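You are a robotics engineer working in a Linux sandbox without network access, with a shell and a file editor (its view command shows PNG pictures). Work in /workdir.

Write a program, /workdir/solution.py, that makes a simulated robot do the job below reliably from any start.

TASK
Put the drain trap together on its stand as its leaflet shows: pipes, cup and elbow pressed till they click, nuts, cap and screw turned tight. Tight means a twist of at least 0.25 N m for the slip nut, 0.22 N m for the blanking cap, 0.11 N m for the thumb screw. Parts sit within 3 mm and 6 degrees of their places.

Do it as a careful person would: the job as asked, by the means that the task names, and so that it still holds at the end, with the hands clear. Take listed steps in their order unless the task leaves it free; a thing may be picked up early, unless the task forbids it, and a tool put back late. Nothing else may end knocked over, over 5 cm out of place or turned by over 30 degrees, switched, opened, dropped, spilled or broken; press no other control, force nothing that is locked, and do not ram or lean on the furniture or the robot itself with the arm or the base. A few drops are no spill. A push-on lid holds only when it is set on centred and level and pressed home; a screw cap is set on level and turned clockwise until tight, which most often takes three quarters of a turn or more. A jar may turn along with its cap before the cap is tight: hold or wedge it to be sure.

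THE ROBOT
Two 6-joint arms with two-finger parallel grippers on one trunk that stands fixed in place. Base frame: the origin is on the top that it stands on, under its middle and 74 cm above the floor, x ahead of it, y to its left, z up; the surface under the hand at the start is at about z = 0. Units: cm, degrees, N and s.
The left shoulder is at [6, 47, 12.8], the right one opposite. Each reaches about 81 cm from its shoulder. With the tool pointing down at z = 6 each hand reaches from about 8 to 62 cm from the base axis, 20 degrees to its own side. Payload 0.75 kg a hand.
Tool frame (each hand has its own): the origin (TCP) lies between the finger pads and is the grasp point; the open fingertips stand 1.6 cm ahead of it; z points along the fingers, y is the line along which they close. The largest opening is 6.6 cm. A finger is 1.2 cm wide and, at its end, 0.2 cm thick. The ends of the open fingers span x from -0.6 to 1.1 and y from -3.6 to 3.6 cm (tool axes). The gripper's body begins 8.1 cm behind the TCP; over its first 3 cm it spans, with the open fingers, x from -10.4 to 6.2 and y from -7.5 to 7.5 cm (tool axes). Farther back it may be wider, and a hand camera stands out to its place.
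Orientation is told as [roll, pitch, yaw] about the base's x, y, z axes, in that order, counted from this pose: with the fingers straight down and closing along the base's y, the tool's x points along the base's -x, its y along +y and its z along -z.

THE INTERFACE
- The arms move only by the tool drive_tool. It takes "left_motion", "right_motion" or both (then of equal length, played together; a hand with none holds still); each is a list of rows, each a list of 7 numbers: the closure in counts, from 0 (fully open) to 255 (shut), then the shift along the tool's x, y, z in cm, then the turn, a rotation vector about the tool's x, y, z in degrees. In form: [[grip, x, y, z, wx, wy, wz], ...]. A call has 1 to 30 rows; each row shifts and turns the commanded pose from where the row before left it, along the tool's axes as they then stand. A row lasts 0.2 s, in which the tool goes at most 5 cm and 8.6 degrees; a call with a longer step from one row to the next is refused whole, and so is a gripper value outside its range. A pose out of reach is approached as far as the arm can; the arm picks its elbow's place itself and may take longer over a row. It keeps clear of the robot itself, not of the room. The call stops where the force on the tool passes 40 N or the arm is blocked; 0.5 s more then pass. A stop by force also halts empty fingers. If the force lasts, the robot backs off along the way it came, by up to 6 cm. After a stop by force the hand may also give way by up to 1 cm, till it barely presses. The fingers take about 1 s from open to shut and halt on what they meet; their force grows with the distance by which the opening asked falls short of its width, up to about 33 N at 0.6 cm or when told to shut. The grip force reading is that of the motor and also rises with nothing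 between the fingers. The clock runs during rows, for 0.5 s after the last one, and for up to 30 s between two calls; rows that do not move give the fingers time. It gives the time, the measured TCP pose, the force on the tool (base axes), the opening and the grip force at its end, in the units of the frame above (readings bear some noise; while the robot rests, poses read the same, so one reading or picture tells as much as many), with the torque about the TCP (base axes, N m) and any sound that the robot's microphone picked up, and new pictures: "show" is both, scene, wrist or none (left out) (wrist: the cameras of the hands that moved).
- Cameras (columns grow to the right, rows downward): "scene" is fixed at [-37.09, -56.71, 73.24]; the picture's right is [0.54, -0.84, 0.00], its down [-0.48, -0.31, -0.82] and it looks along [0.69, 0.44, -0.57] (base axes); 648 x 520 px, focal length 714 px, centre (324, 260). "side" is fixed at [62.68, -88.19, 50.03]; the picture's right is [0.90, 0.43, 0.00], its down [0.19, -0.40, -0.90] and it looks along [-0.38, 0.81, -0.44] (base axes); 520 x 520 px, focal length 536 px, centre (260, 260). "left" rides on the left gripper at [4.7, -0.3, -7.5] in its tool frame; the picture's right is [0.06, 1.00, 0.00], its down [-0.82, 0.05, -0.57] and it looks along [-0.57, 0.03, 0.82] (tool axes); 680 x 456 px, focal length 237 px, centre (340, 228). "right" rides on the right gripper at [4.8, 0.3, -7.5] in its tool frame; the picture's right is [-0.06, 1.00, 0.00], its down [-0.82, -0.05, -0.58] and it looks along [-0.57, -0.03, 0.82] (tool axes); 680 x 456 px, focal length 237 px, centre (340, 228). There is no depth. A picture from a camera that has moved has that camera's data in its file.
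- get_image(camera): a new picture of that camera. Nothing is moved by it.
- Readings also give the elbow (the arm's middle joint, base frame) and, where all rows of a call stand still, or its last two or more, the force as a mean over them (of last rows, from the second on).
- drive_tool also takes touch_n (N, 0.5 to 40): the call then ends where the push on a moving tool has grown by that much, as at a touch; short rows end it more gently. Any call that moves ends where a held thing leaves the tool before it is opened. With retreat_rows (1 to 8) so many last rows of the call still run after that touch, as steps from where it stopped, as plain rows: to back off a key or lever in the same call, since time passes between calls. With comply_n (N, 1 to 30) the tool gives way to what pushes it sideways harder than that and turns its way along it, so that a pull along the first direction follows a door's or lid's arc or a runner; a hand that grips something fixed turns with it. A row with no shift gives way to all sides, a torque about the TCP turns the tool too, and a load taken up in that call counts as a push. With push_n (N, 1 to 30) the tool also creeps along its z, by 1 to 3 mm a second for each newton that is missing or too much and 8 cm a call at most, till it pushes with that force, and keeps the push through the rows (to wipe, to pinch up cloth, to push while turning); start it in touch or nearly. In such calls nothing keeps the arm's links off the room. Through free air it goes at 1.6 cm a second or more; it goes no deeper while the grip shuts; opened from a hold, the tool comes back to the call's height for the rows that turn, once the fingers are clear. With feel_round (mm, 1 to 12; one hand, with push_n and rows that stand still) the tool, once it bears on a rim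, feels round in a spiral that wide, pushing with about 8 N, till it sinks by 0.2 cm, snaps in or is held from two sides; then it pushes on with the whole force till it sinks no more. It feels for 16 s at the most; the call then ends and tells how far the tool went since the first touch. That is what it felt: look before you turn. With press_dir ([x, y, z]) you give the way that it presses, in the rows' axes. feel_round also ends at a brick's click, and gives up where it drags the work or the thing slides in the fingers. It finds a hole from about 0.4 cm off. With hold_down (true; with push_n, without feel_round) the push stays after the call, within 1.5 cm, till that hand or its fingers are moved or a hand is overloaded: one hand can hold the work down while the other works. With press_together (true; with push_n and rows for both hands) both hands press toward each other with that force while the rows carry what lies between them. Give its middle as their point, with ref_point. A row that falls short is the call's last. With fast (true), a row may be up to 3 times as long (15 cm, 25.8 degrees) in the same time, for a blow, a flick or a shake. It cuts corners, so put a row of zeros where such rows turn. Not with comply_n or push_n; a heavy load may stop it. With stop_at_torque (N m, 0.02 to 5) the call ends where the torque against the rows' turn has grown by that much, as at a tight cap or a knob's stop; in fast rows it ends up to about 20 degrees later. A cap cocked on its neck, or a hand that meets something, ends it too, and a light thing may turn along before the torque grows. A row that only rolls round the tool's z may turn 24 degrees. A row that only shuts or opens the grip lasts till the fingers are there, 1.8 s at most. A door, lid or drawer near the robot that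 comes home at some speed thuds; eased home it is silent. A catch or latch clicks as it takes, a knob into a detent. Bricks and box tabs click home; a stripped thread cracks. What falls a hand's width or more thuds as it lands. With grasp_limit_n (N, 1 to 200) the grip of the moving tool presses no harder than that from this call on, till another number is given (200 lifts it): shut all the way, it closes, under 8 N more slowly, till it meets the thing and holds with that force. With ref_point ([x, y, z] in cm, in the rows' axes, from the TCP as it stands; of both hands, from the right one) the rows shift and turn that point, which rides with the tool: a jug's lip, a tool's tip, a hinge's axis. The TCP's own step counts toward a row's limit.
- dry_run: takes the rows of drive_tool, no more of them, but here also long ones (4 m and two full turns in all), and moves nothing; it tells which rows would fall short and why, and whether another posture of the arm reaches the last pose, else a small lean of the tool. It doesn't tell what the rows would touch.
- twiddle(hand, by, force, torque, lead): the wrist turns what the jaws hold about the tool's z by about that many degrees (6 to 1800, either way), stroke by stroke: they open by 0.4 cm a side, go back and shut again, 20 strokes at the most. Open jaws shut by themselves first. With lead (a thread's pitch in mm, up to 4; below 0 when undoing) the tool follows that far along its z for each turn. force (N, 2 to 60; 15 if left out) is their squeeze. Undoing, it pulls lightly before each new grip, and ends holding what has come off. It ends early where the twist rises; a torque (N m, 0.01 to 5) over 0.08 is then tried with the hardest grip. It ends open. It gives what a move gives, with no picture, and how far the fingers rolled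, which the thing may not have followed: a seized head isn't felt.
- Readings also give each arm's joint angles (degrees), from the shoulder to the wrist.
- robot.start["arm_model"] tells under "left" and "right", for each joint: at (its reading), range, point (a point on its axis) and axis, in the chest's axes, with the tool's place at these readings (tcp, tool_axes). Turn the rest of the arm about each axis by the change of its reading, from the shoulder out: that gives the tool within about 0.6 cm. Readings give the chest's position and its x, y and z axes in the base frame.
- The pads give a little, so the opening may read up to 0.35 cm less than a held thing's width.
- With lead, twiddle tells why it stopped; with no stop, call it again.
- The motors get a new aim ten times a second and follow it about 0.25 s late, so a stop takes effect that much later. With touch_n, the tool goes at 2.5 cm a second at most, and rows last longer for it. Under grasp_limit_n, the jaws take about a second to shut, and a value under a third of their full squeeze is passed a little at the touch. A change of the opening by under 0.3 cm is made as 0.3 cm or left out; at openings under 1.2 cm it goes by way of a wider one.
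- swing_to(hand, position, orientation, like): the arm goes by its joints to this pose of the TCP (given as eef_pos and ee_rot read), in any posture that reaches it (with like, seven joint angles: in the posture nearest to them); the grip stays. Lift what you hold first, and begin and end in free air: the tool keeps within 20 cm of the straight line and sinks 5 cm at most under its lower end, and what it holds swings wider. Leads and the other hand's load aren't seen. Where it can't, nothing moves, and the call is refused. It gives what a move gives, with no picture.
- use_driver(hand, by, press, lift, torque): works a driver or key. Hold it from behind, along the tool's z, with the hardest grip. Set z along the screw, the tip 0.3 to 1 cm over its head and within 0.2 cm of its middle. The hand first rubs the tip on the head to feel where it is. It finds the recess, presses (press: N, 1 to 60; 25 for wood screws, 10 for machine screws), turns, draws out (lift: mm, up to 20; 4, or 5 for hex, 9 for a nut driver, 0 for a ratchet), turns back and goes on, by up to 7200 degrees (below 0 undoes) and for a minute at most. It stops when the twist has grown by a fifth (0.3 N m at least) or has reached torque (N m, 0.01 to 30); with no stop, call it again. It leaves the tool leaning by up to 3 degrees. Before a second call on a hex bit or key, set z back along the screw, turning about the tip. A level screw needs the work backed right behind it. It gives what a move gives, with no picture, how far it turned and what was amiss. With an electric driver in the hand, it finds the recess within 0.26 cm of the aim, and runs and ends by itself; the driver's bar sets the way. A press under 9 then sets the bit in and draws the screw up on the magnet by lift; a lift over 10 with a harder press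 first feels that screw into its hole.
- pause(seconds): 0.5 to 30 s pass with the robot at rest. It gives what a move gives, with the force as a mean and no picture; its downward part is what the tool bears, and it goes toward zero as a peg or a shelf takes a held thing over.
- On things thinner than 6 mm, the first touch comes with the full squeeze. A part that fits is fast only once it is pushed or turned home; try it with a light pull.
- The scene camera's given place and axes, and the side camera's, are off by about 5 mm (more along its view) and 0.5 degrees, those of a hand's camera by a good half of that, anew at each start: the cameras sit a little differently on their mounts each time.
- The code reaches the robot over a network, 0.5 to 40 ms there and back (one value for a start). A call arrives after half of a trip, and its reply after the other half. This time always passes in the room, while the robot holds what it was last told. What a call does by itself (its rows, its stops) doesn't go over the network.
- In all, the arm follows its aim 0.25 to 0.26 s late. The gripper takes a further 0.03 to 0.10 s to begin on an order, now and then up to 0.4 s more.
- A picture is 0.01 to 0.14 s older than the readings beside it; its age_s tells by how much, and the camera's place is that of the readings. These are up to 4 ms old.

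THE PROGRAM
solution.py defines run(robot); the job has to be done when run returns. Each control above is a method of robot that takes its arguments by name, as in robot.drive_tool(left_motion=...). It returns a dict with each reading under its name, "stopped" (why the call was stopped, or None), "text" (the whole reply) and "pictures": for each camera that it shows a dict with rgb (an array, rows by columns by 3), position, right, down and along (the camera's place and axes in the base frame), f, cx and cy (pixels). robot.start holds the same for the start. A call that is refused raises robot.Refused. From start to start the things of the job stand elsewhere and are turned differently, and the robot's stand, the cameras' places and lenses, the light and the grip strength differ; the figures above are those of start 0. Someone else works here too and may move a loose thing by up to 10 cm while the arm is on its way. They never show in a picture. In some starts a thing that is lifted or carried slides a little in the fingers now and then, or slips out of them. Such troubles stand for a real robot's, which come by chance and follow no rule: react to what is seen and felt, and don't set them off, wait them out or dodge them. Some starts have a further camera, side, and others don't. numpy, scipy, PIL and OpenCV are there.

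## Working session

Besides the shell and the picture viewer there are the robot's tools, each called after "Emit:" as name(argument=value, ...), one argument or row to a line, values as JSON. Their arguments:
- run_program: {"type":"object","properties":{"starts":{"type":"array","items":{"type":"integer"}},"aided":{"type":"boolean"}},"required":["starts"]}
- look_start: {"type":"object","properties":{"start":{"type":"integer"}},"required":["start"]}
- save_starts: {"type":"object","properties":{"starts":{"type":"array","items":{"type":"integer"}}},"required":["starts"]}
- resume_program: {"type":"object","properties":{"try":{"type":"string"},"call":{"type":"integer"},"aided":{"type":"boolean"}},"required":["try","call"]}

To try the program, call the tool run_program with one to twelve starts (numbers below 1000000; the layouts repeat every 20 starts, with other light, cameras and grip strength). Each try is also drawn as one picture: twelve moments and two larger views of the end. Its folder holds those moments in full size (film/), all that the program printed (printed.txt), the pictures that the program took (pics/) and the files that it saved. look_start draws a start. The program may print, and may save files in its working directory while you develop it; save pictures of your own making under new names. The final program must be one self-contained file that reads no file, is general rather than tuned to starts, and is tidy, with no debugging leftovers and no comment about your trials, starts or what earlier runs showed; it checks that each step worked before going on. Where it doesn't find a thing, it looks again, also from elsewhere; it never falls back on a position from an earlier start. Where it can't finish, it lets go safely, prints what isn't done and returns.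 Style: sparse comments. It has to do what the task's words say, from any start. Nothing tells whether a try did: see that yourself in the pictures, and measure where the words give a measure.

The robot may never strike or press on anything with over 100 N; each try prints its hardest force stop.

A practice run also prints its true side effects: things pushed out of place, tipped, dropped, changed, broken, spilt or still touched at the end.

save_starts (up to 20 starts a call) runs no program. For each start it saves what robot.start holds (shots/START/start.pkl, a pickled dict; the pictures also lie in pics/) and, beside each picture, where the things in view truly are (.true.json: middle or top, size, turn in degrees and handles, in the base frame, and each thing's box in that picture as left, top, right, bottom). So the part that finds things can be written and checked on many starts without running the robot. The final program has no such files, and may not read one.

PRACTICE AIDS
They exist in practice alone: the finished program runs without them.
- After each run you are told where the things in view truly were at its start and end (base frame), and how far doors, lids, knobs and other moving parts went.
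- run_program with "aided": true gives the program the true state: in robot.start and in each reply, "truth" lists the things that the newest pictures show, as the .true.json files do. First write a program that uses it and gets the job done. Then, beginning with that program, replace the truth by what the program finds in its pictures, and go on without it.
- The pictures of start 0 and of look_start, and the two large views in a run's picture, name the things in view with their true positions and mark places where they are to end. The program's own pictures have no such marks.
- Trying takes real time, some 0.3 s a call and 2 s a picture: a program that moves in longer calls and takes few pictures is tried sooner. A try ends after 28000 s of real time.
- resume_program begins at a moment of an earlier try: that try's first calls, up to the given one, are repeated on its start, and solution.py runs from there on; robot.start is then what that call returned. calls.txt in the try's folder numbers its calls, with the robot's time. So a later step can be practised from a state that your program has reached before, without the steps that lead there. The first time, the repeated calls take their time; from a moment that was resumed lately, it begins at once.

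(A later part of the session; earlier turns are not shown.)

Emit:
run_program(
  starts=[10,2,46,58,59,45,41,44,48,49,51,52],
  aided=true,
)

```text
start 10: the program ran to its end; ended at 2901 s after 2173 calls; force stops 4, the hardest at 40 N; side effects: tp strainer is still touched; picture: runs/042_start10/film.png
truly, at the start (base frame, cm): pipe seal middle [28.8, 32.5, 2.1], turned -90.0 degrees; pipe seal middle [28.8, -23.5, 2.1], turned -90.0 degrees; branch washer middle [28.8, -15.5, 2.0], turned -90.0 degrees; waste gasket middle [28.8, 24.5, 2.0], turned -90.0 degrees; waste flange middle [37.3, 24.5, 1.7], turned -90.0 degrees; strainer dome middle [52.2, 9.2, 1.9], turned 101.0 degrees; long pipe middle [40.9, 8.8, 2.4], turned 153.0 degrees; short pipe middle [49.0, -9.5, 2.4], turned 56.0 degrees; slip nut middle [30.4, 45.3, 1.0], turned 117.0 degrees; slip nut middle [40.0, -33.6, 1.0], turned -137.0 degrees; outlet elbow middle [50.6, -32.3, 1.7], turned -46.0 degrees; blanking cap middle [51.0, -16.0, 1.6], turned -4.0 degrees; waste cup middle [45.7, 41.0, 2.3], turned -175.0 degrees; thumb screw middle [52.7, 24.7, 0.9], turned -109.0 degrees; yellow t-shirt middle [36.9, -50.7, 3.7], its own corners (two of the hem, then the upper outer ends) [[37.3, -58.6, 0.6], [36.5, -51.4, 0.6], [46.7, -45.8, 0.6], [29.2, -56.2, 0.6]], the middle of its top edge [39.2, -42.3, 1.0], 21% lying open; washing basket middle [37.8, -51.0, 4.0], turned 0.0 degrees
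truly, at the end (base frame, cm): pipe seal middle [32.0, 5.9, 11.2], turned 31.0 degrees; pipe seal middle [32.0, -2.4, 11.2], turned 152.0 degrees; branch washer middle [32.1, 13.4, 9.6], turned 0.0 degrees; waste gasket middle [32.0, 6.0, 20.1], turned 85.0 degrees; waste flange middle [32.0, 6.1, 19.8], turned 157.0 degrees; strainer dome middle [32.0, 6.2, 21.2], turned 67.0 degrees; long pipe middle [32.0, 5.9, 13.0], turned -9.0 degrees; short pipe middle [32.0, -2.5, 12.0], turned -91.0 degrees; slip nut middle [32.1, 5.9, 10.9], turned 130.0 degrees; slip nut middle [32.0, -2.6, 10.9], turned -24.0 degrees; outlet elbow middle [32.0, -3.3, 16.2], turned -90.0 degrees; blanking cap middle [32.1, 13.4, 9.4], turned -133.0 degrees; waste cup middle [32.0, 6.0, 18.0], turned -80.0 degrees; thumb screw middle [32.0, 6.0, 20.3], turned 174.0 degrees; trap stand middle [32.1, 4.9, 5.9], turned -90.0 degrees; trap parts board middle [37.2, 4.7, 1.1], turned -90.0 degrees
Trouble: a push fit is not clicked home.
Trouble: a push fit is not clicked home.
Trouble: a push fit is not clicked home.
Trouble: a push fit is not clicked home.
Trouble: a push fit is not clicked home.
Trouble: a push fit is not clicked home.
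Trouble: a push fit is not clicked home.
Trouble: a push fit is not clicked home.
Trouble: a push fit is not clicked home.
Trouble: a push fit is not clicked home.
TIMEOUT; open: []

start 2: the program ran to its end; ended at 2308 s after 1449 calls; force stops 0; side effects: none; picture: runs/042_start2/film.png
truly, at the start (base frame, cm): pipe seal middle [28.8, 22.5, 2.1], turned -90.0 degrees; pipe seal middle [28.8, -33.5, 2.1], turned -90.0 degrees; branch washer middle [28.8, -25.5, 2.0], turned -90.0 degrees; waste gasket middle [28.8, 14.5, 2.0], turned -90.0 degrees; waste flange middle [44.7, 7.5, 1.7], turned 83.0 degrees; strainer dome middle [47.5, -19.9, 2.8], turned 32.0 degrees; long pipe middle [51.9, 9.9, 2.1], turned 0.0 degrees; short pipe middle [49.0, -27.2, 2.4], turned -11.0 degrees; slip nut middle [42.4, 29.6, 1.6], turned -178.0 degrees; slip nut middle [35.9, -44.5, 1.0], turned 10.0 degrees; outlet elbow middle [44.4, -34.1, 2.6], turned 21.0 degrees; blanking cap middle [52.0, -3.3, 1.4], turned -158.0 degrees; waste cup middle [37.7, 16.0, 3.0], turned 167.0 degrees; thumb screw middle [40.2, -4.2, 1.8], turned -163.0 degrees; trap stand middle [32.3, -5.5, 5.9], turned -90.0 degrees; trap parts board middle [37.3, -5.5, 1.1], turned -90.0 degrees
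truly, at the end (base frame, cm): pipe seal middle [32.2, -4.7, 11.2], turned -3.0 degrees; waste gasket middle [32.2, -4.7, 20.1], turned -95.0 degrees; waste flange middle [32.3, -4.7, 19.8], turned -140.0 degrees; strainer dome middle [32.3, -4.6, 21.2], turned 47.0 degrees; long pipe middle [32.2, -4.7, 13.0], turned -69.0 degrees; short pipe middle [32.2, -13.2, 12.0], turned 119.0 degrees; slip nut middle [32.2, -4.7, 10.9], turned -4.0 degrees; slip nut middle [32.2, -13.2, 10.9], turned -117.0 degrees; outlet elbow middle [32.2, -13.9, 16.2], turned -90.0 degrees; blanking cap middle [32.2, 2.8, 9.4], turned 179.0 degrees; waste cup middle [32.2, -4.7, 18.0], turned -27.0 degrees; thumb screw middle [32.2, -4.7, 20.3], turned 18.0 degrees; yellow t-shirt middle [36.9, -60.7, 3.7], its own corners (two of the hem, then the upper outer ends) [[37.3, -68.6, 0.6], [36.5, -61.4, 0.6], [46.7, -55.8, 0.6], [29.2, -66.2, 0.6]], the middle of its top edge [39.2, -52.3, 1.0], 21% lying open; washing basket middle [37.8, -61.0, 4.0], turned 0.0 degrees; trap stand middle [32.2, -5.7, 5.9], turned -90.0 degrees; trap leaflet middle [66.7, 36.2, 13.3], turned -90.0 degrees
Trouble: the blanking cap does not lie as it did.
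Trouble: the waste cup does not lie as it did.
Trouble: out of reach.
Trouble: the thumb screw has slipped out of the fingers.

start 46: the program ran to its end; ended at 2123 s after 1419 calls; force stops 0; side effects: none; picture: runs/042_start46/film.png
truly, at the start (base frame, cm): pipe seal middle [28.8, 32.5, 2.1], turned -90.0 degrees; pipe seal middle [28.8, -23.5, 2.1], turned -90.0 degrees; branch washer middle [28.8, -15.5, 2.0], turned -90.0 degrees; waste gasket middle [28.8, 24.5, 2.0], turned -90.0 degrees; waste flange middle [36.4, 21.4, 1.7], turned -85.0 degrees; strainer dome middle [43.0, -11.1, 2.8], turned 32.0 degrees; long pipe middle [47.4, 11.8, 2.4], turned -177.0 degrees; short pipe middle [43.1, 2.3, 2.5], turned -146.0 degrees; slip nut middle [31.7, 45.6, 1.0], turned -87.0 degrees; slip nut middle [34.5, -33.6, 1.0], turned -167.0 degrees; outlet elbow middle [53.1, -22.8, 1.9], turned 59.0 degrees; blanking cap middle [51.3, -9.8, 1.5], turned -127.0 degrees; waste cup middle [44.0, 48.1, 2.1], turned -170.0 degrees; thumb screw middle [43.3, 18.8, 1.8], turned -138.0 degrees; yellow t-shirt middle [36.9, -50.7, 3.7], its own corners (two of the hem, then the upper outer ends) [[37.3, -58.6, 0.6], [36.5, -51.4, 0.6], [46.7, -45.8, 0.6], [29.2, -56.2, 0.6]], the middle of its top edge [39.2, -42.3, 1.0], 21% lying open; washing basket middle [37.8, -51.0, 4.0], turned 0.0 degrees
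truly, at the end (base frame, cm): pipe seal middle [32.0, 5.8, 11.2], turned 111.0 degrees; branch washer middle [31.9, 13.3, 9.6], turned -145.0 degrees; waste gasket middle [32.0, 5.8, 20.1], turned 58.0 degrees; waste flange middle [32.0, 5.9, 19.8], turned -5.0 degrees; strainer dome middle [32.0, 5.8, 21.2], turned -178.0 degrees; long pipe middle [32.0, 5.8, 13.0], turned -18.0 degrees; short pipe middle [32.1, -2.7, 12.0], turned 29.0 degrees; slip nut middle [32.0, 5.8, 10.9], turned -81.0 degrees; slip nut middle [32.1, -2.7, 10.9], turned -109.0 degrees; outlet elbow middle [32.1, -3.4, 16.2], turned -90.0 degrees; blanking cap middle [31.9, 13.3, 9.4], turned -80.0 degrees; waste cup middle [32.0, 5.8, 18.0], turned 49.0 degrees; yellow t-shirt middle [36.9, -50.7, 3.7], its own corners (two of the hem, then the upper outer ends) [[37.3, -58.6, 0.6], [36.5, -51.4, 0.6], [46.7, -45.8, 0.6], [29.2, -56.2, 0.6]], the middle of its top edge [39.2, -42.3, 1.0], 21% lying open; washing basket middle [37.8, -51.0, 4.0], turned 0.0 degrees; tap leaflet middle [66.7, -40.2, 13.3], turned -90.0 degrees; trap leaflet middle [66.7, 46.2, 13.3], turned -90.0 degrees
Trouble: the branch washer does not go in.
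Trouble: the hand is held off the long pipe.
Trouble: the waste cup does not lie as it did.

start 58: the program ran to its end; ended at 2301 s after 1530 calls; force stops 1, the hardest at 40 N; side effects: none; picture: runs/042_start58/film.png
truly, at the start (base frame, cm): pipe seal middle [28.8, 32.5, 2.1], turned -90.0 degrees; pipe seal middle [28.8, -23.5, 2.1], turned -90.0 degrees; branch washer middle [28.8, -15.5, 2.0], turned -90.0 degrees; waste gasket middle [28.8, 24.5, 2.0], turned -90.0 degrees; waste flange middle [43.6, 2.5, 1.7], turned 154.0 degrees; strainer dome middle [41.5, -5.1, 2.8], turned 123.0 degrees; long pipe middle [53.9, 12.5, 1.6], turned 30.0 degrees; short pipe middle [55.7, 0.9, 1.5], turned 1.0 degrees; slip nut middle [37.3, 32.5, 1.9], turned -90.0 degrees; slip nut middle [39.4, -31.7, 1.5], turned 160.0 degrees; outlet elbow middle [48.3, -26.5, 2.6], turned -136.0 degrees; blanking cap middle [40.6, -11.8, 1.9], turned 123.0 degrees; waste cup middle [49.9, 26.5, 3.0], turned -164.0 degrees; thumb screw middle [54.2, -5.3, 0.9], turned -127.0 degrees; trap stand middle [32.3, 4.5, 5.9], turned -90.0 degrees; trap parts board middle [37.3, 4.5, 1.1], turned -90.0 degrees
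truly, at the end (base frame, cm): pipe seal middle [32.3, -2.3, 11.2], turned 130.0 degrees; branch washer middle [32.0, 13.7, 9.6], turned 29.0 degrees; waste gasket middle [32.2, 6.2, 20.1], turned 76.0 degrees; waste flange middle [32.2, 6.2, 19.8], turned 136.0 degrees; strainer dome middle [32.1, 6.2, 21.2], turned -104.0 degrees; long pipe middle [32.1, 6.2, 13.0], turned -56.0 degrees; short pipe middle [32.3, -2.3, 12.0], turned 33.0 degrees; slip nut middle [32.1, 6.2, 10.9], turned -50.0 degrees; slip nut middle [32.3, -2.3, 10.9], turned -58.0 degrees; outlet elbow middle [32.3, -3.0, 16.2], turned -87.0 degrees; blanking cap middle [32.0, 13.7, 9.4], turned 10.0 degrees; waste cup middle [32.1, 6.2, 18.0], turned 78.0 degrees; thumb screw middle [32.1, 6.2, 20.3], turned -138.0 degrees; yellow t-shirt middle [36.9, -50.7, 3.7], its own corners (two of the hem, then the upper outer ends) [[37.3, -58.6, 0.6], [36.5, -51.4, 0.6], [46.7, -45.8, 0.6], [29.2, -56.2, 0.6]], the middle of its top edge [39.2, -42.3, 1.0], 21% lying open; washing basket middle [37.8, -51.0, 4.0], turned 0.0 degrees; tap leaflet middle [66.7, -40.2, 13.3], turned -90.0 degrees
Trouble: the long pipe has slid in the fingers.
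Trouble: the short pipe does not lie as it did.
Trouble: the thumb screw does not find its way in.

start 59: the program ran to its end; ended at 1785 s after 1191 calls; force stops 1, the hardest at 40 N; side effects: none; picture: runs/042_start59/film.png
truly, at the start (base frame, cm): pipe seal middle [28.8, 32.5, 2.1], turned -90.0 degrees; pipe seal middle [28.8, -23.5, 2.1], turned -90.0 degrees; branch washer middle [28.8, -15.5, 2.0], turned -90.0 degrees; waste gasket middle [28.8, 24.5, 2.0], turned -90.0 degrees; waste flange middle [47.5, 19.2, 1.7], turned 179.0 degrees; strainer dome middle [41.8, -4.5, 2.8], turned -113.0 degrees; long pipe middle [54.5, 8.4, 1.5], turned 18.0 degrees; short pipe middle [53.4, -17.7, 1.5], turned 134.0 degrees; slip nut middle [48.4, 36.8, 1.9], turned -116.0 degrees; slip nut middle [33.1, -30.5, 1.7], turned 16.0 degrees; outlet elbow middle [44.7, -28.3, 2.6], turned -166.0 degrees; blanking cap middle [42.4, -11.1, 1.9], turned -14.0 degrees; waste cup middle [49.0, 28.6, 3.0], turned -118.0 degrees; thumb screw middle [54.5, -10.9, 0.9], turned -31.0 degrees; trap stand middle [32.3, 4.5, 5.9], turned -90.0 degrees; trap parts board middle [37.3, 4.5, 1.1], turned -90.0 degrees
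truly, at the end (base frame, cm): pipe seal middle [31.9, 5.5, 11.2], turned 33.0 degrees; pipe seal middle [32.1, -3.0, 11.2], turned 79.0 degrees; branch washer middle [31.7, 13.0, 9.6], turned 69.0 degrees; waste gasket middle [31.9, 5.6, 20.1], turned -22.0 degrees; waste flange middle [31.9, 5.6, 19.8], turned 159.0 degrees; strainer dome middle [31.9, 5.6, 21.2], turned -159.0 degrees; long pipe middle [31.9, 5.6, 13.0], turned 161.0 degrees; short pipe middle [32.1, -2.9, 12.0], turned -59.0 degrees; slip nut middle [31.9, 5.6, 10.9], turned 71.0 degrees; slip nut middle [32.1, -2.9, 10.9], turned -65.0 degrees; outlet elbow middle [32.1, -3.7, 16.2], turned -89.0 degrees; blanking cap middle [31.7, 13.0, 9.4], turned -99.0 degrees; waste cup middle [31.9, 5.6, 18.0], turned 13.0 degrees; thumb screw middle [31.9, 5.6, 20.3], turned 168.0 degrees; yellow t-shirt middle [36.9, -50.7, 3.7], its own corners (two of the hem, then the upper outer ends) [[37.3, -58.6, 0.6], [36.5, -51.4, 0.6], [46.7, -45.8, 0.6], [29.2, -56.2, 0.6]], the middle of its top edge [39.2, -42.3, 1.0], 21% lying open; washing basket middle [37.8, -51.0, 4.0], turned 0.0 degrees
Trouble: the slip nut does not lie as it did.

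start 45: the program ran to its end; ended at 2603 s after 1570 calls; force stops 1, the hardest at 40 N; side effects: none; picture: runs/042_start45/film.png
truly, at the start (base frame, cm): pipe seal middle [28.8, 27.5, 2.1], turned -90.0 degrees; pipe seal middle [28.8, -28.5, 2.1], turned -90.0 degrees; branch washer middle [28.8, -20.5, 2.0], turned -90.0 degrees; waste gasket middle [28.8, 19.5, 2.0], turned -90.0 degrees; waste flange middle [51.1, -4.9, 1.4], turned 178.0 degrees; strainer dome middle [53.8, -17.0, 1.9], turned 14.0 degrees; long pipe middle [35.4, 18.8, 2.4], turned 165.0 degrees; short pipe middle [44.6, -14.3, 2.4], turned -101.0 degrees; slip nut middle [42.7, 29.9, 1.9], turned 100.0 degrees; slip nut middle [37.3, -28.5, 1.9], turned -90.0 degrees; outlet elbow middle [48.9, -34.4, 2.5], turned -114.0 degrees; blanking cap middle [47.8, -20.7, 1.9], turned 140.0 degrees; waste cup middle [53.5, 31.8, 2.3], turned -179.0 degrees; thumb screw middle [53.9, 3.4, 0.9], turned 166.0 degrees; trap stand middle [32.3, -0.5, 5.9], turned -90.0 degrees; trap parts board middle [37.3, -0.5, 1.1], turned -90.0 degrees
truly, at the end (base frame, cm): pipe seal middle [31.9, -7.9, 11.2], turned 151.0 degrees; branch washer middle [32.0, 8.0, 9.6], turned 58.0 degrees; waste gasket middle [39.1, 2.4, 1.7], turned -16.0 degrees; waste flange middle [32.2, 2.1, 20.0], turned -40.0 degrees; strainer dome middle [53.8, -17.0, 1.9], turned 14.0 degrees; long pipe middle [32.0, 0.6, 13.2], turned -40.0 degrees; short pipe middle [32.0, -8.0, 12.0], turned -91.0 degrees; slip nut middle [32.0, 0.5, 10.9], turned -174.0 degrees; slip nut middle [32.0, -8.0, 10.9], turned 157.0 degrees; outlet elbow middle [32.0, -8.7, 16.2], turned -90.0 degrees; blanking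 cap middle [32.0, 8.0, 9.4], turned -43.0 degrees; waste cup middle [32.1, 1.5, 18.6], turned 141.0 degrees; thumb screw middle [32.2, 2.2, 20.6], turned -54.0 degrees; yellow t-shirt middle [36.9, -55.7, 3.7], its own corners (two of the hem, then the upper outer ends) [[37.3, -63.6, 0.6], [36.5, -56.4, 0.6], [46.7, -50.8, 0.6], [29.2, -61.2, 0.6]], the middle of its top edge [39.2, -47.3, 1.0], 21% lying open; washing basket middle [37.8, -56.0, 4.0], turned 0.0 degrees; tap leaflet middle [66.7, -45.2, 13.3], turned -90.0 degrees
Trouble: the blanking cap does not lie as it did.
Trouble: the waste gasket has slipped out of the fingers.
Trouble: the hand is held off the thumb screw.
Trouble: the fingers missed the thumb screw.
Trouble: the fingers missed the thumb screw.
Trouble: the hand is held off the waste cup.
Trouble: the hand is held off the waste cup.
Trouble: the hand is held off the waste cup.
Trouble: the hand is held off the waste cup.
Trouble: the hand is held off the waste cup.
Trouble: the hand is held off the waste cup.
Trouble: the hand is held off the waste cup.
Trouble: the hand is held off the waste cup.
Trouble: the hand is held off the waste cup.
Trouble: the hand is held off the waste cup.
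STOPPED the hand is held off the waste cup

start 41: the program ran to its end; ended at 1754 s after 1146 calls; force stops 0; side effects: none; picture: runs/042_start41/film.png
truly, at the start (base frame, cm): pipe seal middle [28.8, 22.5, 2.1], turned -90.0 degrees; pipe seal middle [28.8, -33.5, 2.1], turned -90.0 degrees; branch washer middle [28.8, -25.5, 2.0], turned -90.0 degrees; waste gasket middle [28.8, 14.5, 2.0], turned -90.0 degrees; waste flange middle [44.6, 0.2, 1.7], turned -168.0 degrees; strainer dome middle [37.2, -20.4, 2.8], turned 83.0 degrees; long pipe middle [53.8, 8.9, 1.5], turned -94.0 degrees; short pipe middle [52.5, -15.2, 1.9], turned 0.0 degrees; slip nut middle [39.5, 26.4, 1.9], turned 143.0 degrees; slip nut middle [49.0, -31.9, 1.9], turned 40.0 degrees; outlet elbow middle [44.7, -41.1, 2.1], turned -172.0 degrees; blanking cap middle [49.6, -21.6, 1.9], turned 12.0 degrees; waste cup middle [53.4, 26.8, 2.4], turned -110.0 degrees; thumb screw middle [36.2, 9.3, 1.8], turned 137.0 degrees; trap stand middle [32.3, -5.5, 5.9], turned -90.0 degrees; trap parts board middle [37.3, -5.5, 1.1], turned -90.0 degrees
truly, at the end (base frame, cm): pipe seal middle [32.1, -13.2, 11.2], turned -180.0 degrees; branch washer middle [32.1, 2.9, 9.6], turned 75.0 degrees; waste gasket middle [32.0, -4.6, 20.1], turned -93.0 degrees; waste flange middle [32.1, -4.6, 19.8], turned 44.0 degrees; strainer dome middle [32.1, -4.6, 21.2], turned 6.0 degrees; long pipe middle [32.1, -4.6, 13.0], turned 43.0 degrees; short pipe middle [32.2, -13.1, 12.0], turned 68.0 degrees; slip nut middle [32.1, -4.6, 10.9], turned -95.0 degrees; slip nut middle [32.1, -13.1, 10.9], turned 30.0 degrees; outlet elbow middle [32.2, -13.9, 16.2], turned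 -90.0 degrees; blanking cap middle [32.1, 2.9, 9.4], turned 16.0 degrees; waste cup middle [32.1, -4.6, 18.0], turned -89.0 degrees; yellow t-shirt middle [36.9, -60.7, 3.7], its own corners (two of the hem, then the upper outer ends) [[37.3, -68.6, 0.6], [36.5, -61.4, 0.6], [46.7, -55.8, 0.6], [29.2, -66.2, 0.6]], the middle of its top edge [39.2, -52.3, 1.0], 21% lying open; washing basket middle [37.8, -61.0, 4.0], turned 0.0 degrees; trap stand middle [32.1, -5.6, 5.9], turned -90.0 degrees; trap leaflet middle [66.8, 37.1, 13.3], turned -90.0 degrees
Trouble: the fingers missed the waste gasket.
Trouble: the waste flange does not lie as it did.

start 44: the program ran to its end; ended at 1955 s after 1294 calls; force stops 0; side effects: none; picture: runs/042_start44/film.png
truly, at the start (base frame, cm): pipe seal middle [28.8, 22.5, 2.1], turned -90.0 degrees; pipe seal middle [28.8, -33.5, 2.1], turned -90.0 degrees; branch washer middle [28.8, -25.5, 2.0], turned -90.0 degrees; waste gasket middle [28.8, 14.5, 2.0], turned -90.0 degrees; waste flange middle [37.3, 12.1, 1.7], turned 139.0 degrees; strainer dome middle [53.4, -8.6, 1.4], turned -98.0 degrees; long pipe middle [55.8, 7.8, 1.5], turned 14.0 degrees; short pipe middle [52.2, -26.9, 2.1], turned 0.0 degrees; slip nut middle [26.7, 29.0, 1.8], turned -179.0 degrees; slip nut middle [38.0, -40.8, 1.6], turned 96.0 degrees; outlet elbow middle [47.0, -37.3, 2.6], turned 46.0 degrees; blanking cap middle [46.6, -18.7, 1.9], turned -159.0 degrees; waste cup middle [36.0, 21.2, 3.0], turned 10.0 degrees; thumb screw middle [47.5, 1.3, 1.8], turned 153.0 degrees; trap stand middle [32.3, -5.5, 5.9], turned -90.0 degrees; trap parts board middle [37.3, -5.5, 1.1], turned -90.0 degrees
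truly, at the end (base frame, cm): pipe seal middle [31.8, -4.9, 11.2], turned 1.0 degrees; branch washer middle [31.7, 2.6, 9.6], turned 74.0 degrees; waste gasket middle [31.7, -4.8, 20.1], turned -90.0 degrees; waste flange middle [31.7, -4.8, 19.8], turned 109.0 degrees; strainer dome middle [31.7, -4.9, 21.2], turned 136.0 degrees; long pipe middle [31.7, -4.8, 13.0], turned 62.0 degrees; short pipe middle [31.8, -13.3, 12.0], turned -122.0 degrees; slip nut middle [31.7, -4.8, 10.9], turned -33.0 degrees; slip nut middle [31.8, -13.3, 10.9], turned -50.0 degrees; outlet elbow middle [31.8, -14.1, 16.2], turned -89.0 degrees; blanking cap middle [31.7, 2.7, 9.4], turned 115.0 degrees; waste cup middle [31.7, -4.9, 18.0], turned 147.0 degrees; thumb screw middle [31.7, -4.9, 20.3], turned -124.0 degrees; yellow t-shirt middle [36.9, -60.7, 3.7], its own corners (two of the hem, then the upper outer ends) [[37.3, -68.6, 0.6], [36.5, -61.4, 0.6], [46.7, -55.8, 0.6], [29.2, -66.2, 0.6]], the middle of its top edge [39.2, -52.3, 1.0], 21% lying open; washing basket middle [37.8, -61.0, 4.0], turned 0.0 degrees; trap stand middle [31.7, -5.8, 5.9], turned -90.0 degrees
Trouble: the thumb screw does not lie as it did.

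start 48: the program ran to its end; ended at 1918 s after 1280 calls; force stops 0; side effects: none; picture: runs/042_start48/film.png
truly, at the start (base frame, cm): pipe seal middle [28.8, 22.5, 2.1], turned -90.0 degrees; pipe seal middle [28.8, -33.5, 2.1], turned -90.0 degrees; branch washer middle [28.8, -25.5, 2.0], turned -90.0 degrees; waste gasket middle [28.8, 14.5, 2.0], turned -90.0 degrees; waste flange middle [47.6, -13.3, 1.7], turned 148.0 degrees; strainer dome middle [41.9, 6.4, 2.8], turned 126.0 degrees; long pipe middle [43.7, -0.3, 2.4], turned -157.0 degrees; short pipe middle [54.0, -4.7, 1.6], turned -44.0 degrees; slip nut middle [36.1, 26.0, 1.9], turned -25.0 degrees; slip nut middle [39.8, -30.7, 1.9], turned -169.0 degrees; outlet elbow middle [35.7, -42.3, 1.7], turned -136.0 degrees; blanking cap middle [34.9, -21.8, 1.9], turned 40.0 degrees; waste cup middle [47.3, 35.7, 2.1], turned 145.0 degrees; thumb screw middle [55.8, -28.9, 0.9], turned 176.0 degrees; trap stand middle [32.3, -5.5, 5.9], turned -90.0 degrees; trap parts board middle [37.3, -5.5, 1.1], turned -90.0 degrees
truly, at the end (base frame, cm): pipe seal middle [31.8, -4.7, 11.2], turned 57.0 degrees; pipe seal middle [31.8, -13.3, 11.2], turned 177.0 degrees; branch washer middle [31.8, 2.7, 9.6], turned 60.0 degrees; waste gasket middle [31.8, -4.7, 20.1], turned -103.0 degrees; waste flange middle [31.8, -4.7, 19.8], turned -4.0 degrees; strainer dome middle [31.7, -4.8, 21.2], turned -94.0 degrees; long pipe middle [31.8, -4.8, 13.0], turned -153.0 degrees; short pipe middle [31.8, -13.2, 12.0], turned -172.0 degrees; slip nut middle [31.8, -4.8, 10.9], turned 46.0 degrees; slip nut middle [31.9, -13.3, 10.9], turned -161.0 degrees; outlet elbow middle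 [31.8, -14.0, 16.2], turned -90.0 degrees; blanking cap middle [31.8, 2.7, 9.4], turned -60.0 degrees; waste cup middle [31.8, -4.8, 18.0], turned -95.0 degrees; thumb screw middle [31.8, -4.8, 20.3], turned -35.0 degrees; yellow t-shirt middle [36.9, -60.7, 3.7], its own corners (two of the hem, then the upper outer ends) [[37.3, -68.6, 0.6], [36.5, -61.4, 0.6], [46.7, -55.8, 0.6], [29.2, -66.2, 0.6]], the middle of its top edge [39.2, -52.3, 1.0], 21% lying open; washing basket middle [37.8, -61.0, 4.0], turned 0.0 degrees
Trouble: the waste flange does not find its way in.
Trouble: out of reach.

start 49: the program ran to its end; ended at 1785 s after 1205 calls; force stops 0; side effects: none; picture: runs/042_start49/film.png
truly, at the start (base frame, cm): pipe seal middle [28.8, 22.5, 2.1], turned -90.0 degrees; pipe seal middle [28.8, -33.5, 2.1], turned -90.0 degrees; branch washer middle [28.8, -25.5, 2.0], turned -90.0 degrees; waste gasket middle [28.8, 14.5, 2.0], turned -90.0 degrees; waste flange middle [45.5, 6.0, 1.7], turned 19.0 degrees; strainer dome middle [49.0, -16.5, 2.8], turned 101.0 degrees; long pipe middle [53.4, -7.2, 1.5], turned -70.0 degrees; short pipe middle [43.8, -28.7, 2.4], turned -176.0 degrees; slip nut middle [35.1, 28.2, 1.9], turned 103.0 degrees; slip nut middle [39.4, -38.3, 1.9], turned 154.0 degrees; outlet elbow middle [47.2, -36.9, 2.6], turned -147.0 degrees; blanking cap middle [51.8, -25.9, 1.4], turned -80.0 degrees; waste cup middle [48.9, 31.1, 2.3], turned -2.0 degrees; thumb screw middle [46.0, 12.2, 1.8], turned -139.0 degrees; trap stand middle [32.3, -5.5, 5.9], turned -90.0 degrees; trap parts board middle [37.3, -5.5, 1.1], turned -90.0 degrees
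truly, at the end (base frame, cm): pipe seal middle [32.0, -4.8, 11.2], turned -18.0 degrees; branch washer middle [32.1, 2.7, 9.6], turned 74.0 degrees; waste gasket middle [32.1, -4.7, 20.1], turned -85.0 degrees; waste flange middle [32.1, -4.8, 19.8], turned -47.0 degrees; strainer dome middle [32.1, -4.9, 21.2], turned 95.0 degrees; long pipe middle [32.1, -4.8, 13.0], turned 16.0 degrees; short pipe middle [32.0, -13.3, 12.0], turned -38.0 degrees; slip nut middle [32.1, -4.8, 10.9], turned -171.0 degrees; slip nut middle [32.1, -13.3, 10.9], turned 85.0 degrees; outlet elbow middle [32.0, -14.0, 16.2], turned -90.0 degrees; blanking cap middle [32.1, 2.7, 9.4], turned 9.0 degrees; waste cup middle [32.1, -4.8, 18.0], turned 91.0 degrees; thumb screw middle [32.1, -4.8, 20.3], turned 9.0 degrees; yellow t-shirt middle [36.9, -60.7, 3.7], its own corners (two of the hem, then the upper outer ends) [[37.3, -68.6, 0.6], [36.5, -61.4, 0.6], [46.7, -55.8, 0.6], [29.2, -66.2, 0.6]], the middle of its top edge [39.2, -52.3, 1.0], 21% lying open; washing basket middle [37.8, -61.0, 4.0], turned 0.0 degrees; trap stand middle [32.1, -5.8, 5.9], turned -90.0 degrees

start 51: the program ran to its end; ended at 2801 s after 1732 calls; force stops 3, the hardest at 40 N; side effects: none; picture: runs/042_start51/film.png
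truly, at the start (base frame, cm): pipe seal middle [23.8, 22.5, 2.1], turned -90.0 degrees; pipe seal middle [23.8, -33.5, 2.1], turned -90.0 degrees; branch washer middle [23.8, -25.5, 2.0], turned -90.0 degrees; waste gasket middle [23.8, 14.5, 2.0], turned -90.0 degrees; waste flange middle [45.8, 8.6, 1.5], turned -3.0 degrees; strainer dome middle [48.3, -4.8, 1.9], turned 104.0 degrees; long pipe middle [48.0, 0.9, 1.6], turned -7.0 degrees; short pipe middle [33.6, -23.7, 2.4], turned 153.0 degrees; slip nut middle [32.5, 34.8, 1.0], turned 28.0 degrees; slip nut middle [31.1, -40.1, 1.8], turned 104.0 degrees; outlet elbow middle [38.4, -36.7, 2.6], turned 41.0 degrees; blanking cap middle [47.4, -19.3, 1.0], turned 46.0 degrees; waste cup middle [43.8, 17.4, 3.0], turned 95.0 degrees; thumb screw middle [49.0, -13.2, 0.9], turned -19.0 degrees; trap stand middle [27.3, -5.5, 5.9], turned -90.0 degrees; trap parts board middle [32.3, -5.5, 1.1], turned -90.0 degrees
truly, at the end (base frame, cm): pipe seal middle [26.9, -4.6, 11.2], turned -33.0 degrees; pipe seal middle [27.0, -13.2, 11.2], turned 179.0 degrees; branch washer middle [27.0, 2.9, 9.6], turned -83.0 degrees; waste gasket middle [27.0, -4.6, 20.1], turned -63.0 degrees; waste flange middle [27.0, -4.6, 19.8], turned -4.0 degrees; strainer dome middle [27.0, -4.6, 21.2], turned 164.0 degrees; long pipe middle [27.0, -4.6, 13.0], turned 87.0 degrees; short pipe middle [27.0, -13.1, 12.0], turned -178.0 degrees; slip nut middle [27.0, -4.6, 10.9], turned 129.0 degrees; slip nut middle [27.0, -13.1, 10.9], turned -22.0 degrees; outlet elbow middle [27.0, -13.8, 16.2], turned -90.0 degrees; blanking cap middle [27.0, 2.9, 9.4], turned -27.0 degrees; waste cup middle [27.0, -4.6, 18.0], turned 109.0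 degrees; thumb screw middle [27.0, -4.6, 20.3], turned 25.0 degrees; yellow t-shirt middle [31.9, -60.7, 3.7], its own corners (two of the hem, then the upper outer ends) [[32.3, -68.6, 0.6], [31.5, -61.4, 0.6], [41.7, -55.8, 0.6], [24.2, -66.2, 0.6]], the middle of its top edge [34.2, -52.3, 1.0], 21% lying open; washing basket middle [32.8, -61.0, 4.0], turned 0.0 degrees
Trouble: the waste cup does not lie as it did.
Trouble: the waste cup does not lie as it did.
Trouble: the waste cup does not lie as it did.
Trouble: the waste cup does not lie as it did.

start 52: the program ran to its end; ended at 1778 s after 1152 calls; force stops 0; side effects: none; picture: runs/042_start52/film.png
truly, at the start (base frame, cm): pipe seal middle [28.8, 22.5, 2.1], turned -90.0 degrees; pipe seal middle [28.8, -33.5, 2.1], turned -90.0 degrees; branch washer middle [28.8, -25.5, 2.0], turned -90.0 degrees; waste gasket middle [28.8, 14.5, 2.0], turned -90.0 degrees; waste flange middle [36.0, 11.1, 1.7], turned 88.0 degrees; strainer dome middle [53.2, -11.9, 1.9], turned -11.0 degrees; long pipe middle [42.8, 11.0, 2.4], turned -168.0 degrees; short pipe middle [41.0, -6.1, 2.4], turned 155.0 degrees; slip nut middle [38.7, 25.5, 1.9], turned -73.0 degrees; slip nut middle [39.5, -37.3, 1.9], turned 93.0 degrees; outlet elbow middle [32.0, -42.9, 1.7], turned 160.0 degrees; blanking cap middle [41.4, 0.0, 1.9], turned -47.0 degrees; waste cup middle [48.0, 21.0, 3.0], turned -114.0 degrees; thumb screw middle [52.6, 8.8, 0.9], turned -24.0 degrees; trap stand middle [32.3, -5.5, 5.9], turned -90.0 degrees; trap parts board middle [37.3, -5.5, 1.1], turned -90.0 degrees
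truly, at the end (base frame, cm): pipe seal middle [32.2, -4.5, 11.2], turned -16.0 degrees; pipe seal middle [32.2, -13.0, 11.2], turned 140.0 degrees; branch washer middle [32.1, 2.9, 9.6], turned 74.0 degrees; waste gasket middle [32.1, -4.5, 20.1], turned -103.0 degrees; waste flange middle [32.1, -4.5, 19.8], turned -4.0 degrees; strainer dome middle [32.1, -4.4, 21.2], turned 2.0 degrees; long pipe middle [32.1, -4.6, 13.0], turned 13.0 degrees; short pipe middle [32.1, -13.1, 12.0], turned -49.0 degrees; slip nut middle [32.1, -4.6, 10.9], turned 13.0 degrees; slip nut middle [32.1, -13.1, 10.9], turned 26.0 degrees; outlet elbow middle [32.1, -13.8, 16.2], turned -90.0 degrees; blanking cap middle [32.1, 2.9, 9.4], turned -56.0 degrees; waste cup middle [32.1, -4.6, 18.0], turned -39.0 degrees; thumb screw middle [32.1, -4.6, 20.3], turned -102.0 degrees; yellow t-shirt middle [36.9, -60.7, 3.7], its own corners (two of the hem, then the upper outer ends) [[37.3, -68.6, 0.6], [36.5, -61.4, 0.6], [46.7, -55.8, 0.6], [29.2, -66.2, 0.6]], the middle of its top edge [39.2, -52.3, 1.0], 21% lying open; washing basket middle [37.8, -61.0, 4.0], turned 0.0 degrees
```

```bash
cd /workdir; for d in runs/042_*; do echo "$d snaps $(grep -o 'heard:.*' $d/log.txt | grep -o snap | wc -l) pops $(grep -o 'heard:.*' $d/log.txt | grep -o pop | wc -l) other: $(grep -o 'heard: [^|]*' $d/log.txt | grep -v 'snap\|pop' | tr '\n' ' ') steps: $(grep 'step done' $d/log.txt | awk '{printf "%s ", $(NF-2)}')"; done; grep -n "heard\|step done\|TROUBLE\|stopped" runs/042_start10/log.txt | cut -c1-200 | head -90
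```

```text
runs/042_start10 snaps 61 pops 60 other:  steps: 237 347 468 761 806 849 895 946 1062 1234 1371 1491 1536 1583 1781 1897 
runs/042_start2 snaps 8 pops 4 other:  steps: 218 318 446 976 1014 1058 1119 1161 1291 1456 1587 1714 1784 1864 2204 2274 
runs/042_start41 snaps 7 pops 3 other:  steps: 198 272 385 583 617 656 700 753 852 962 1039 1133 1241 1446 1646 1725 
runs/042_start44 snaps 8 pops 4 other:  steps: 222 398 507 705 737 772 822 878 987 1150 1242 1360 1433 1506 1791 1925 
runs/042_start45 snaps 7 pops 5 other:  steps: 198 279 381 749 790 840 893 938 1048 1177 1243 1386 1829 1923 
runs/042_start46 snaps 8 pops 4 other:  steps: 252 393 474 786 824 868 918 1013 1136 1319 1462 1619 1666 1746 1977 2101 
runs/042_start48 snaps 10 pops 6 other:  steps: 227 306 420 612 656 704 767 816 933 1108 1187 1296 1370 1484 1752 1883 
runs/042_start49 snaps 12 pops 8 other:  steps: 196 270 373 593 633 694 741 783 896 1056 1170 1275 1344 1440 1646 1748 
runs/042_start51 snaps 12 pops 8 other:  steps: 165 248 351 560 589 654 696 739 854 961 1032 1156 1231 2365 2466 2693 2764 
runs/042_start52 snaps 13 pops 9 other:  steps: 236 309 421 619 657 700 741 812 914 1023 1106 1254 1323 1387 1653 1744 
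runs/042_start58 snaps 14 pops 10 other:  steps: 244 445 698 959 994 1057 1100 1194 1328 1463 1556 1663 1737 1788 2164 2279 
runs/042_start59 snaps 10 pops 6 other:  steps: 247 353 470 703 736 775 860 901 1001 1172 1236 1344 1383 1417 1616 1756 
72:== step done branch washer at t 237 cpu 57
109:   #181 t340 drive_tool : heard: snap
118:== step done long pipe at t 347 cpu 64
158:   #266 t461 drive_tool : heard: snap
166:== step done short pipe at t 468 cpu 70
261:   #469 t750 drive_tool : stopped in row 3 (left hand): the torque grew by the amount asked
268:== step done blanking cap at t 761 cpu 76
288:== step done pipe seal at t 806 cpu 78
305:   #546 t847 drive_tool : heard: pop
306:   #547 t849 drive_tool : heard: snap
310:== step done pipe seal at t 849 cpu 79
338:== step done slip nut at t 895 cpu 81
365:== step done slip nut at t 946 cpu 84
385:   #673 t1040 drive_tool : stopped in row 13 (left hand): the torque grew by the amount asked
392:== step done slip nut at t 1062 cpu 85
444:   #825 t1222 drive_tool : stopped in row 6 (right hand): the torque grew by the amount asked
451:== step done slip nut at t 1234 cpu 88
487:   #902 t1349 drive_tool : heard: snap
493:   #907 t1353 drive_tool : heard: pop
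497:   #922 t1368 drive_tool : heard: snap
502:== step done waste cup at t 1371 cpu 92
535:   #981 t1483 drive_tool : heard: snap
541:   #986 t1487 drive_tool : heard: pop
542:   #987 t1489 drive_tool : heard: snap
546:== step done outlet elbow at t 1491 cpu 96
568:== step done waste gasket at t 1536 cpu 98
589:== step done waste flange at t 1583 cpu 100
618:   #1099 t1664 drive_tool : heard: pop, pop
623:   #1104 t1667 drive_tool : heard: pop
650:   #1169 t1764 drive_tool : stopped in row 9 (left hand): the torque grew by the amount asked
657:== step done thumb screw at t 1781 cpu 105
659:   #1199 t1805 drive_tool : heard: snap
662:   #1201 t1807 drive_tool : heard: snap, pop
666:   #1204 t1809 drive_tool : heard: snap
668:   #1213 t1819 drive_tool : heard: pop
673:   #1217 t1822 drive_tool : heard: snap
674:   #1222 t1827 drive_tool : heard: pop
680:   #1227 t1831 drive_tool : heard: snap
681:   #1232 t1836 drive_tool : heard: pop
687:   #1237 t1840 drive_tool : heard: snap
690:   #1247 t1850 drive_tool : heard: pop
694:   #1250 t1852 drive_tool : heard: snap
719:== step done strainer dome at t 1897 cpu 110
721:   #1300 t1911 drive_tool : heard: pop
727:   #1305 t1915 drive_tool : heard: snap
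728:   #1310 t1920 drive_tool : heard: pop
734:   #1316 t1925 drive_tool : heard: snap
742:   #1339 t1959 drive_tool : stopped in row 1 (right hand): the force on the tool passed its limit at 40 N (the readings are from after the stop)
751:#1354 TRUE TROUBLE a push fit is not clicked home strainer dome [-0.1  1.1 21.2] tilt 0 yaw 68.00 believed [-0.06  1.14 21.48] tilt 1
753:   #1369 t2000 drive_tool : heard: pop
758:   #1373 t2004 drive_tool : stopped in row 1 (left hand): the force on the tool passed its limit at 40 N (the readings are from after the stop)
760:   #1374 t2005 drive_tool : heard: snap
761:   #1382 t2013 drive_tool : heard: pop
767:   #1387 t2017 drive_tool : heard: snap
770:   #1395 t2025 drive_tool : heard: pop
772:   #1396 t2026 drive_tool : heard: snap
778:   #1406 t2035 drive_tool : heard: pop
781:   #1414 t2043 drive_tool : heard: snap
782:   #1416 t2045 drive_tool : heard: pop
788:   #1421 t2049 drive_tool : heard: snap
796:#1436 TRUE TROUBLE a push fit is not clicked home strainer dome [-0.1  1.3 21.2] tilt 0 yaw 68.00 believed [ 0.16  1.05 21.49] tilt 2
798:   #1453 t2088 drive_tool : heard: pop
803:   #1457 t2091 drive_tool : heard: snap
805:   #1466 t2100 drive_tool : heard: pop
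807:   #1467 t2101 drive_tool : heard: snap
809:   #1468 t2101 drive_tool : heard: pop
813:   #1471 t2104 drive_tool : heard: snap
814:   #1478 t2111 drive_tool : heard: pop
816:   #1479 t2112 drive_tool : heard: snap
818:   #1480 t2113 drive_tool : heard: pop
822:   #1483 t2115 drive_tool : heard: snap
824:   #1489 t2121 drive_tool : heard: pop
829:   #1493 t2124 drive_tool : heard: snap
831:   #1500 t2131 drive_tool : heard: pop
836:   #1504 t2134 drive_tool : heard: snap
844:#1519 TRUE TROUBLE a push fit is not clicked home strainer dome [-0.2  1.3 21.2] tilt 0 yaw 69.00 believed [-0.15  1.3  21.54] tilt 3
849:   #1546 t2199 drive_tool : heard: pop
851:   #1547 t2200 drive_tool : heard: snap
853:   #1548 t2201 drive_tool : heard: pop
856:   #1550 t2202 drive_tool : heard: snap
858:   #1556 t2208 drive_tool : heard: pop
864:   #1561 t2212 drive_tool : heard: snap
866:   #1567 t2218 drive_tool : heard: pop
877:   #1585 t2234 drive_tool : heard: snap
892:#1621 TRUE TROUBLE a push fit is not clicked home strainer dome [-0.2  1.3 21.2] tilt 0 yaw 69.00 believed [-0.21  1.29 21.59] tilt 3
895:   #1638 t2311 drive_tool : heard: pop
900:   #1642 t2314 drive_tool : heard: snap
903:   #1652 t2324 drive_tool : heard: pop
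907:   #1655 t2327 drive_tool : heard: snap
909:   #1664 t2336 drive_tool : heard: pop
```

```bash
cd /workdir; sed -n '606,700p' runs/042_start10/log.txt | cut -c1-175; grep -n "heard" runs/042_start10/log.txt | tail -n +18 | sed 's/.*heard: //' | tr '\n' ';'
```

```text
#1074 watch left thumb screw sure 0.56 score 0.54 n52 [ 0.14 -0.47 -0.12] [ 1.5 -1.5  2. ]
#1076 watch left thumb screw sure 0.64 score 0.49 n68 [ 0.09  0.1  -0.03] [ 0.8 -0.6  0.6]
#1078 grab 0.11 1.66 1.74 F 29.9 30.4
#1081 hold left thumb screw sure 0.79 score 0.48 n56 [-0.06 -0.01  0.16] [ 0.6  1.7 -0. ] wide 0.50
#1082 options 1.24 5.63 inf
#1082 TRUE held thumb screw [  7.  -12.1   6.6] tilt 61 yaw -164.00 believed [  7.3  -12.35   6.53] tilt 61
#1085 hold left thumb screw sure 0.63 score 0.47 n60 [-0.08  0.    0.21] [ 0.5  2.4 -0. ] wide 0.53
#1085 host waste flange sure 0.63 score 0.72 n157 [-0.01  0.02 -0.08]
#1087 hold left thumb screw sure 0.52 score 0.40 n59 [-0. -0.  0.] [ 0.  0. -0.] wide 0.49
#1092 hold left thumb screw sure 0.49 score 0.44 n59 [-0. -0.  0.] [ 0. -0. -0.] wide 0.46
#1096 down 0.96 [-0.02  0.02  0.94] [  8.14 -12.41   5.73]
#1097 down 0.35 [ 0.02 -0.04  0.7 ] [  7.44 -12.57   6.23]
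   #1099 t1664 drive_tool : heard: pop, pop
#1099 down 0.10 [ 0.07 -0.07  0.16] [-0.63  0.2   4.62]
#1100 TRUE !touch thumb screw [-0.2  1.2 20.7] tilt 1 yaw -163.00 believed [ 0.05  1.02 20.51] tilt 1
#1102 hold left thumb screw sure 0.48 score 0.51 n55 [-0.03 -0.   -0.01] [ 0.1  0.4 -0. ] wide 0.53
#1103 TRUE !down thumb screw [-0.2  1.3 20.7] tilt 1 yaw -163.00 believed [ 0.03  1.15 20.53] tilt 0
   #1104 t1667 drive_tool : heard: pop
#1107 spy left thumb screw sure 0.54 score 0.47 n68 5.87 [-0.05 -0.01  0.48] 2.62
#1107 TRUE put thumb screw [-0.1  1.2 20.7] tilt 0 yaw -163.00 believed [-0.05  1.06 20.83] tilt 3
#1107 steady right 1.49 7 [47.0, 24.0, 89.0, 79.0, 48.0, 79.0] [0.64]
#1109 watch right waste cup sure 0.45 score 0.37 n56 [-0.01 -0.03  0.07] [-0.2  0.4 -0. ]
#1111 watch right waste cup sure 0.49 score 0.36 n56 [-0.01 -0.03  0.03] [-0.4  1.  -0. ]
#1115 grab 0.07 5.28 5.34 F 0.0 13.1
#1116 TRUE !steady waste cup [-0.1  1.2 18.2] tilt 0 yaw -88.00 believed [ 0.03  1.03 18.15] tilt 1
#1118 watch left thumb screw sure 0.57 score 0.52 n57 [-0.   -0.04 -0.04] [ 0.1  0.2 -0. ]
#1120 watch left thumb screw sure 0.54 score 0.40 n73 [0.02 0.1  0.04] [-0.2 -0.2  0. ]
#1123 grab 0.05 1.64 1.74 F 29.9 13.2
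#1125 piece 254.62 0.34 [ 2.07 -4.97  6.49] 0.03 3
#1126 TRUE !stroke thumb screw [-0.2  1.2 20.7] tilt 0 yaw -60.00 believed [-0.29  1.1  20.69] tilt 1
#1130 watch left thumb screw sure 0.51 score 0.41 n93 [-0.05  0.16  0.05] [-0.3  0.1 -0. ]
#1130 TRUE turning thumb screw [-0.1  1.2 20.7] tilt 0 yaw -60.00 believed [-0.05  1.23 20.5 ] tilt 0
#1137 piece 254.74 0.02 [ 1.59 -5.13  6.81] 0.06 3
#1138 TRUE !stroke thumb screw [-0.2  1.3 20.6] tilt 1 yaw 46.00 believed [-0.28  1.07 20.37] tilt 1
#1142 watch left thumb screw sure 0.50 score 0.41 n90 [-0.06  0.12  0.03] [-0.3  0.  -0. ]
#1142 TRUE turning thumb screw [-0.1  1.2 20.6] tilt 1 yaw 46.00 believed [-0.06  1.19 20.48] tilt 0
#1149 piece 254.68 -0.04 [-1.6   0.86  1.92] 0.06 3
#1150 TRUE !stroke thumb screw [-0.1  1.2 20.5] tilt 0 yaw 151.00 believed [-0.16  1.03 20.31] tilt 1
#1154 watch left thumb screw sure 0.50 score 0.41 n88 [0.02 0.08 0.02] [-0.2 -0.1  0. ]
#1154 TRUE turning thumb screw [-0.1  1.2 20.5] tilt 0 yaw 151.00 believed [ 0.02  1.15 20.47] tilt 0
#1159 piece 254.48 0.03 [-2.09  3.29  1.97] 0.00 3
#1160 TRUE !stroke thumb screw [-0.1  1.2 20.4] tilt 0 yaw -103.00 believed [-0.15  1.03 20.38] tilt 1
#1164 watch left thumb screw sure 0.53 score 0.35 n89 [-0.05  0.06 -0.05] [-0.   0.2  0. ]
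#1164 TRUE turning thumb screw [-0.1  1.2 20.4] tilt 0 yaw -103.00 believed [-0.05  1.13 20.4 ] tilt 0
   #1169 t1764 drive_tool : stopped in row 9 (left hand): the torque grew by the amount asked
#1169 piece 87.21 -0.05 [ 4.5 -5.6  7. ] -0.17 3
#1170 TRUE !stroke thumb screw [-0.1  1.2 20.4] tilt 0 yaw 172.00 believed [ 0.05  1.03 20.3 ] tilt 0
#1178 snug [0.06 0.15 0.15 0.13 0.19 0.19 0.19 0.2 ]
#1185 spy left thumb screw sure 0.56 score 0.46 n64 4.59 [-0.1  -0.02  0.37] 2.89
#1185 TRUE tight thumb screw [-0.1  1.2 20.4] tilt 0 yaw 166.00 believed [-0.1   1.05 20.72] tilt 3
#1185 TRUE step thumb screw [-0.1  1.2 20.4] tilt 0 yaw 166.00 believed [ 0.    1.07 20.35] tilt 0
== step done thumb screw at t 1781 cpu 105
#1189 spy left thumb screw sure 0.51 score 0.46 n66 4.77 [ 0.06 -0.09 -0.29] 2.99
   #1199 t1805 drive_tool : heard: snap
#1199 pressed 15 [-0.07  0.06 -0.08] [ 0.2 -0.  -0. ] [ 5.2 -8.2 19.5] 2
#1200 pressed 19 [-0.1   0.09 -0.1 ] [ 0.1 -0.  -0. ] [ 2.1 -4.3 19.1] 2
   #1201 t1807 drive_tool : heard: snap, pop
#1201 pressed 23 [-0.14  0.1  -0.15] [ 0.3 -0.  -0.1] [ 5.9 -8.6 25.7] 2
#1202 pressed 27 [-0.14  0.08 -0.16] [ 0.1 -0.2 -0.1] [  6.6 -11.4  32.4] 2
#1203 pressed 31 [-0.15  0.12 -0.16] [ 0.1 -0.3 -0. ] [  7.3 -11.3  37.7] 2
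   #1204 t1809 drive_tool : heard: snap
#1212 pressed 15 [-0.06  0.04 -0.12] [ 0.2 -0.  -0. ] [ 6.2 -9.9 19.3] 1
   #1213 t1819 drive_tool : heard: pop
#1213 pressed 19 [-0.07  0.06 -0.13] [ 0.2 -0.  -0. ] [ 3.7 -6.  19.8] 2
#1214 pressed 23 [-0.09  0.07 -0.13] [ 0.2 -0.1 -0. ] [ 5.5 -8.3 26.6] 2
#1215 pressed 27 [-0.11  0.11 -0.13] [ 0.2 -0.2 -0. ] [ 5.  -9.  31.5] 2
#1216 pressed 31 [-0.12  0.13 -0.13] [ 0.2 -0.2  0.1] [  8.1 -12.7  36.3] 2
   #1217 t1822 drive_tool : heard: snap
   #1222 t1827 drive_tool : heard: pop
#1222 pressed 15 [-0.07  0.06 -0.04] [ 0.1 -0.2 -0.1] [ 6.  -9.9 20.4] 2
#1223 pressed 19 [-0.15  0.17 -0.02] [ 0.1 -0.2 -0. ] [ 6.6 -9.7 22.9] 2
#1224 pressed 23 [-0.16  0.2  -0.02] [ 0.2 -0.2  0.1] [ 0.6 -4.4 22.4] 2
#1225 pressed 27 [-0.14  0.15 -0.03] [ 0.1 -0.3 -0. ] [ 4.3 -6.9 28.9] 2
#1226 pressed 31 [-0.18  0.18 -0.03] [ 0.2 -0.2 -0. ] [-0.5  1.7 24.2] 2
   #1227 t1831 drive_tool : heard: snap
   #1232 t1836 drive_tool : heard: pop
#1232 pressed 15 [-0.09  0.08 -0.02] [-0.  -0.1 -0. ] [-1.7  0.3  9.8] 2
#1233 pressed 19 [-0.11  0.08 -0.03] [-0.1 -0.1 -0. ] [ 1.6 -3.4 19.9] 2
#1234 pressed 23 [-0.18  0.15 -0.04] [ 0.2 -0.  -0. ] [-2.1  2.  14.7] 2
#1235 pressed 27 [-0.17  0.13 -0.05] [ 0.1 -0.  -0. ] [ 1.8 -4.9 26.2] 2
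#1236 pressed 31 [-0.18  0.15 -0.06] [ 0. -0. -0.] [  7.6 -11.7  36.3] 2
   #1237 t1840 drive_tool : heard: snap
#1245 pressed 15 [-0.03  0.02 -0.03] [-0.2 -0.1 -0. ] [  6.7 -10.3  20.2] 1
#1246 pressed 19 [-0.03  0.02 -0.03] [-0.2 -0.1 -0. ] [ 3.6 -8.6 22.3] 1
   #1247 t1850 drive_tool : heard: pop
#1247 pressed 23 [-0.06  0.06 -0.05] [-0.1 -0.2  0.1] [ 5.6 -9.4 25.4] 2
#1248 pressed 27 [-0.06  0.07 -0.05] [-0.1 -0.3  0.1] [ 2.1 -4.8 27.5] 2
#1249 pressed 31 [-0.08  0.07 -0.05] [-0.  -0.4  0.1] [-0.4 -0.4 29.3] 2
   #1250 t1852 drive_tool : heard: snap
#1252 TRUE !home thumb screw [-0.1  1.2 20.3] tilt 0 yaw 168.00 believed [ 0.06  0.98 20.35] tilt 0
#1255 spy left thumb screw sure 0.58 score 0.55 n51 5.62 [ 0.03 -0.06 -0.36] 2.42
#1257 watch left strainer dome sure 0.71 score 0.62 n146 [-0.   -0.24 -0.09] [-0.   2.4  0. ]
#1257 confirm 10.84 10.97
#1260 watch left strainer dome sure 0.71 score 0.59 n196 [ 0.1  -0.   -0.02] [-0.3 -2.9  0. ]
#1260 confirm 23.33 23.26
pop;snap;pop;snap;pop;snap;pop;snap;pop;snap;pop;snap;pop;snap;pop;snap;pop;snap;pop;snap;pop;snap;pop;snap;pop;snap;pop;snap;pop;snap;pop;snap;pop;snap;pop;snap;pop;snap;pop;snap;pop;snap;pop;snap;pop;snap;pop;snap;pop;snap;pop;snap;pop;snap;pop;snap;pop;snap;pop;snap;pop;snap;pop;snap;pop;snap;pop;snap;pop;snap;pop;pop;snap;pop;snap;pop;snap;pop | stopped in row 1 (left hand): the force on the tool passed its limit at 40 N (the readings are from after the stop);snap;pop;snap;pop;snap;pop;snap;pop;snap;pop;snap;pop;snap;pop;snap;pop;snap;pop;snap;pop;snap;pop;snap;pop;
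```

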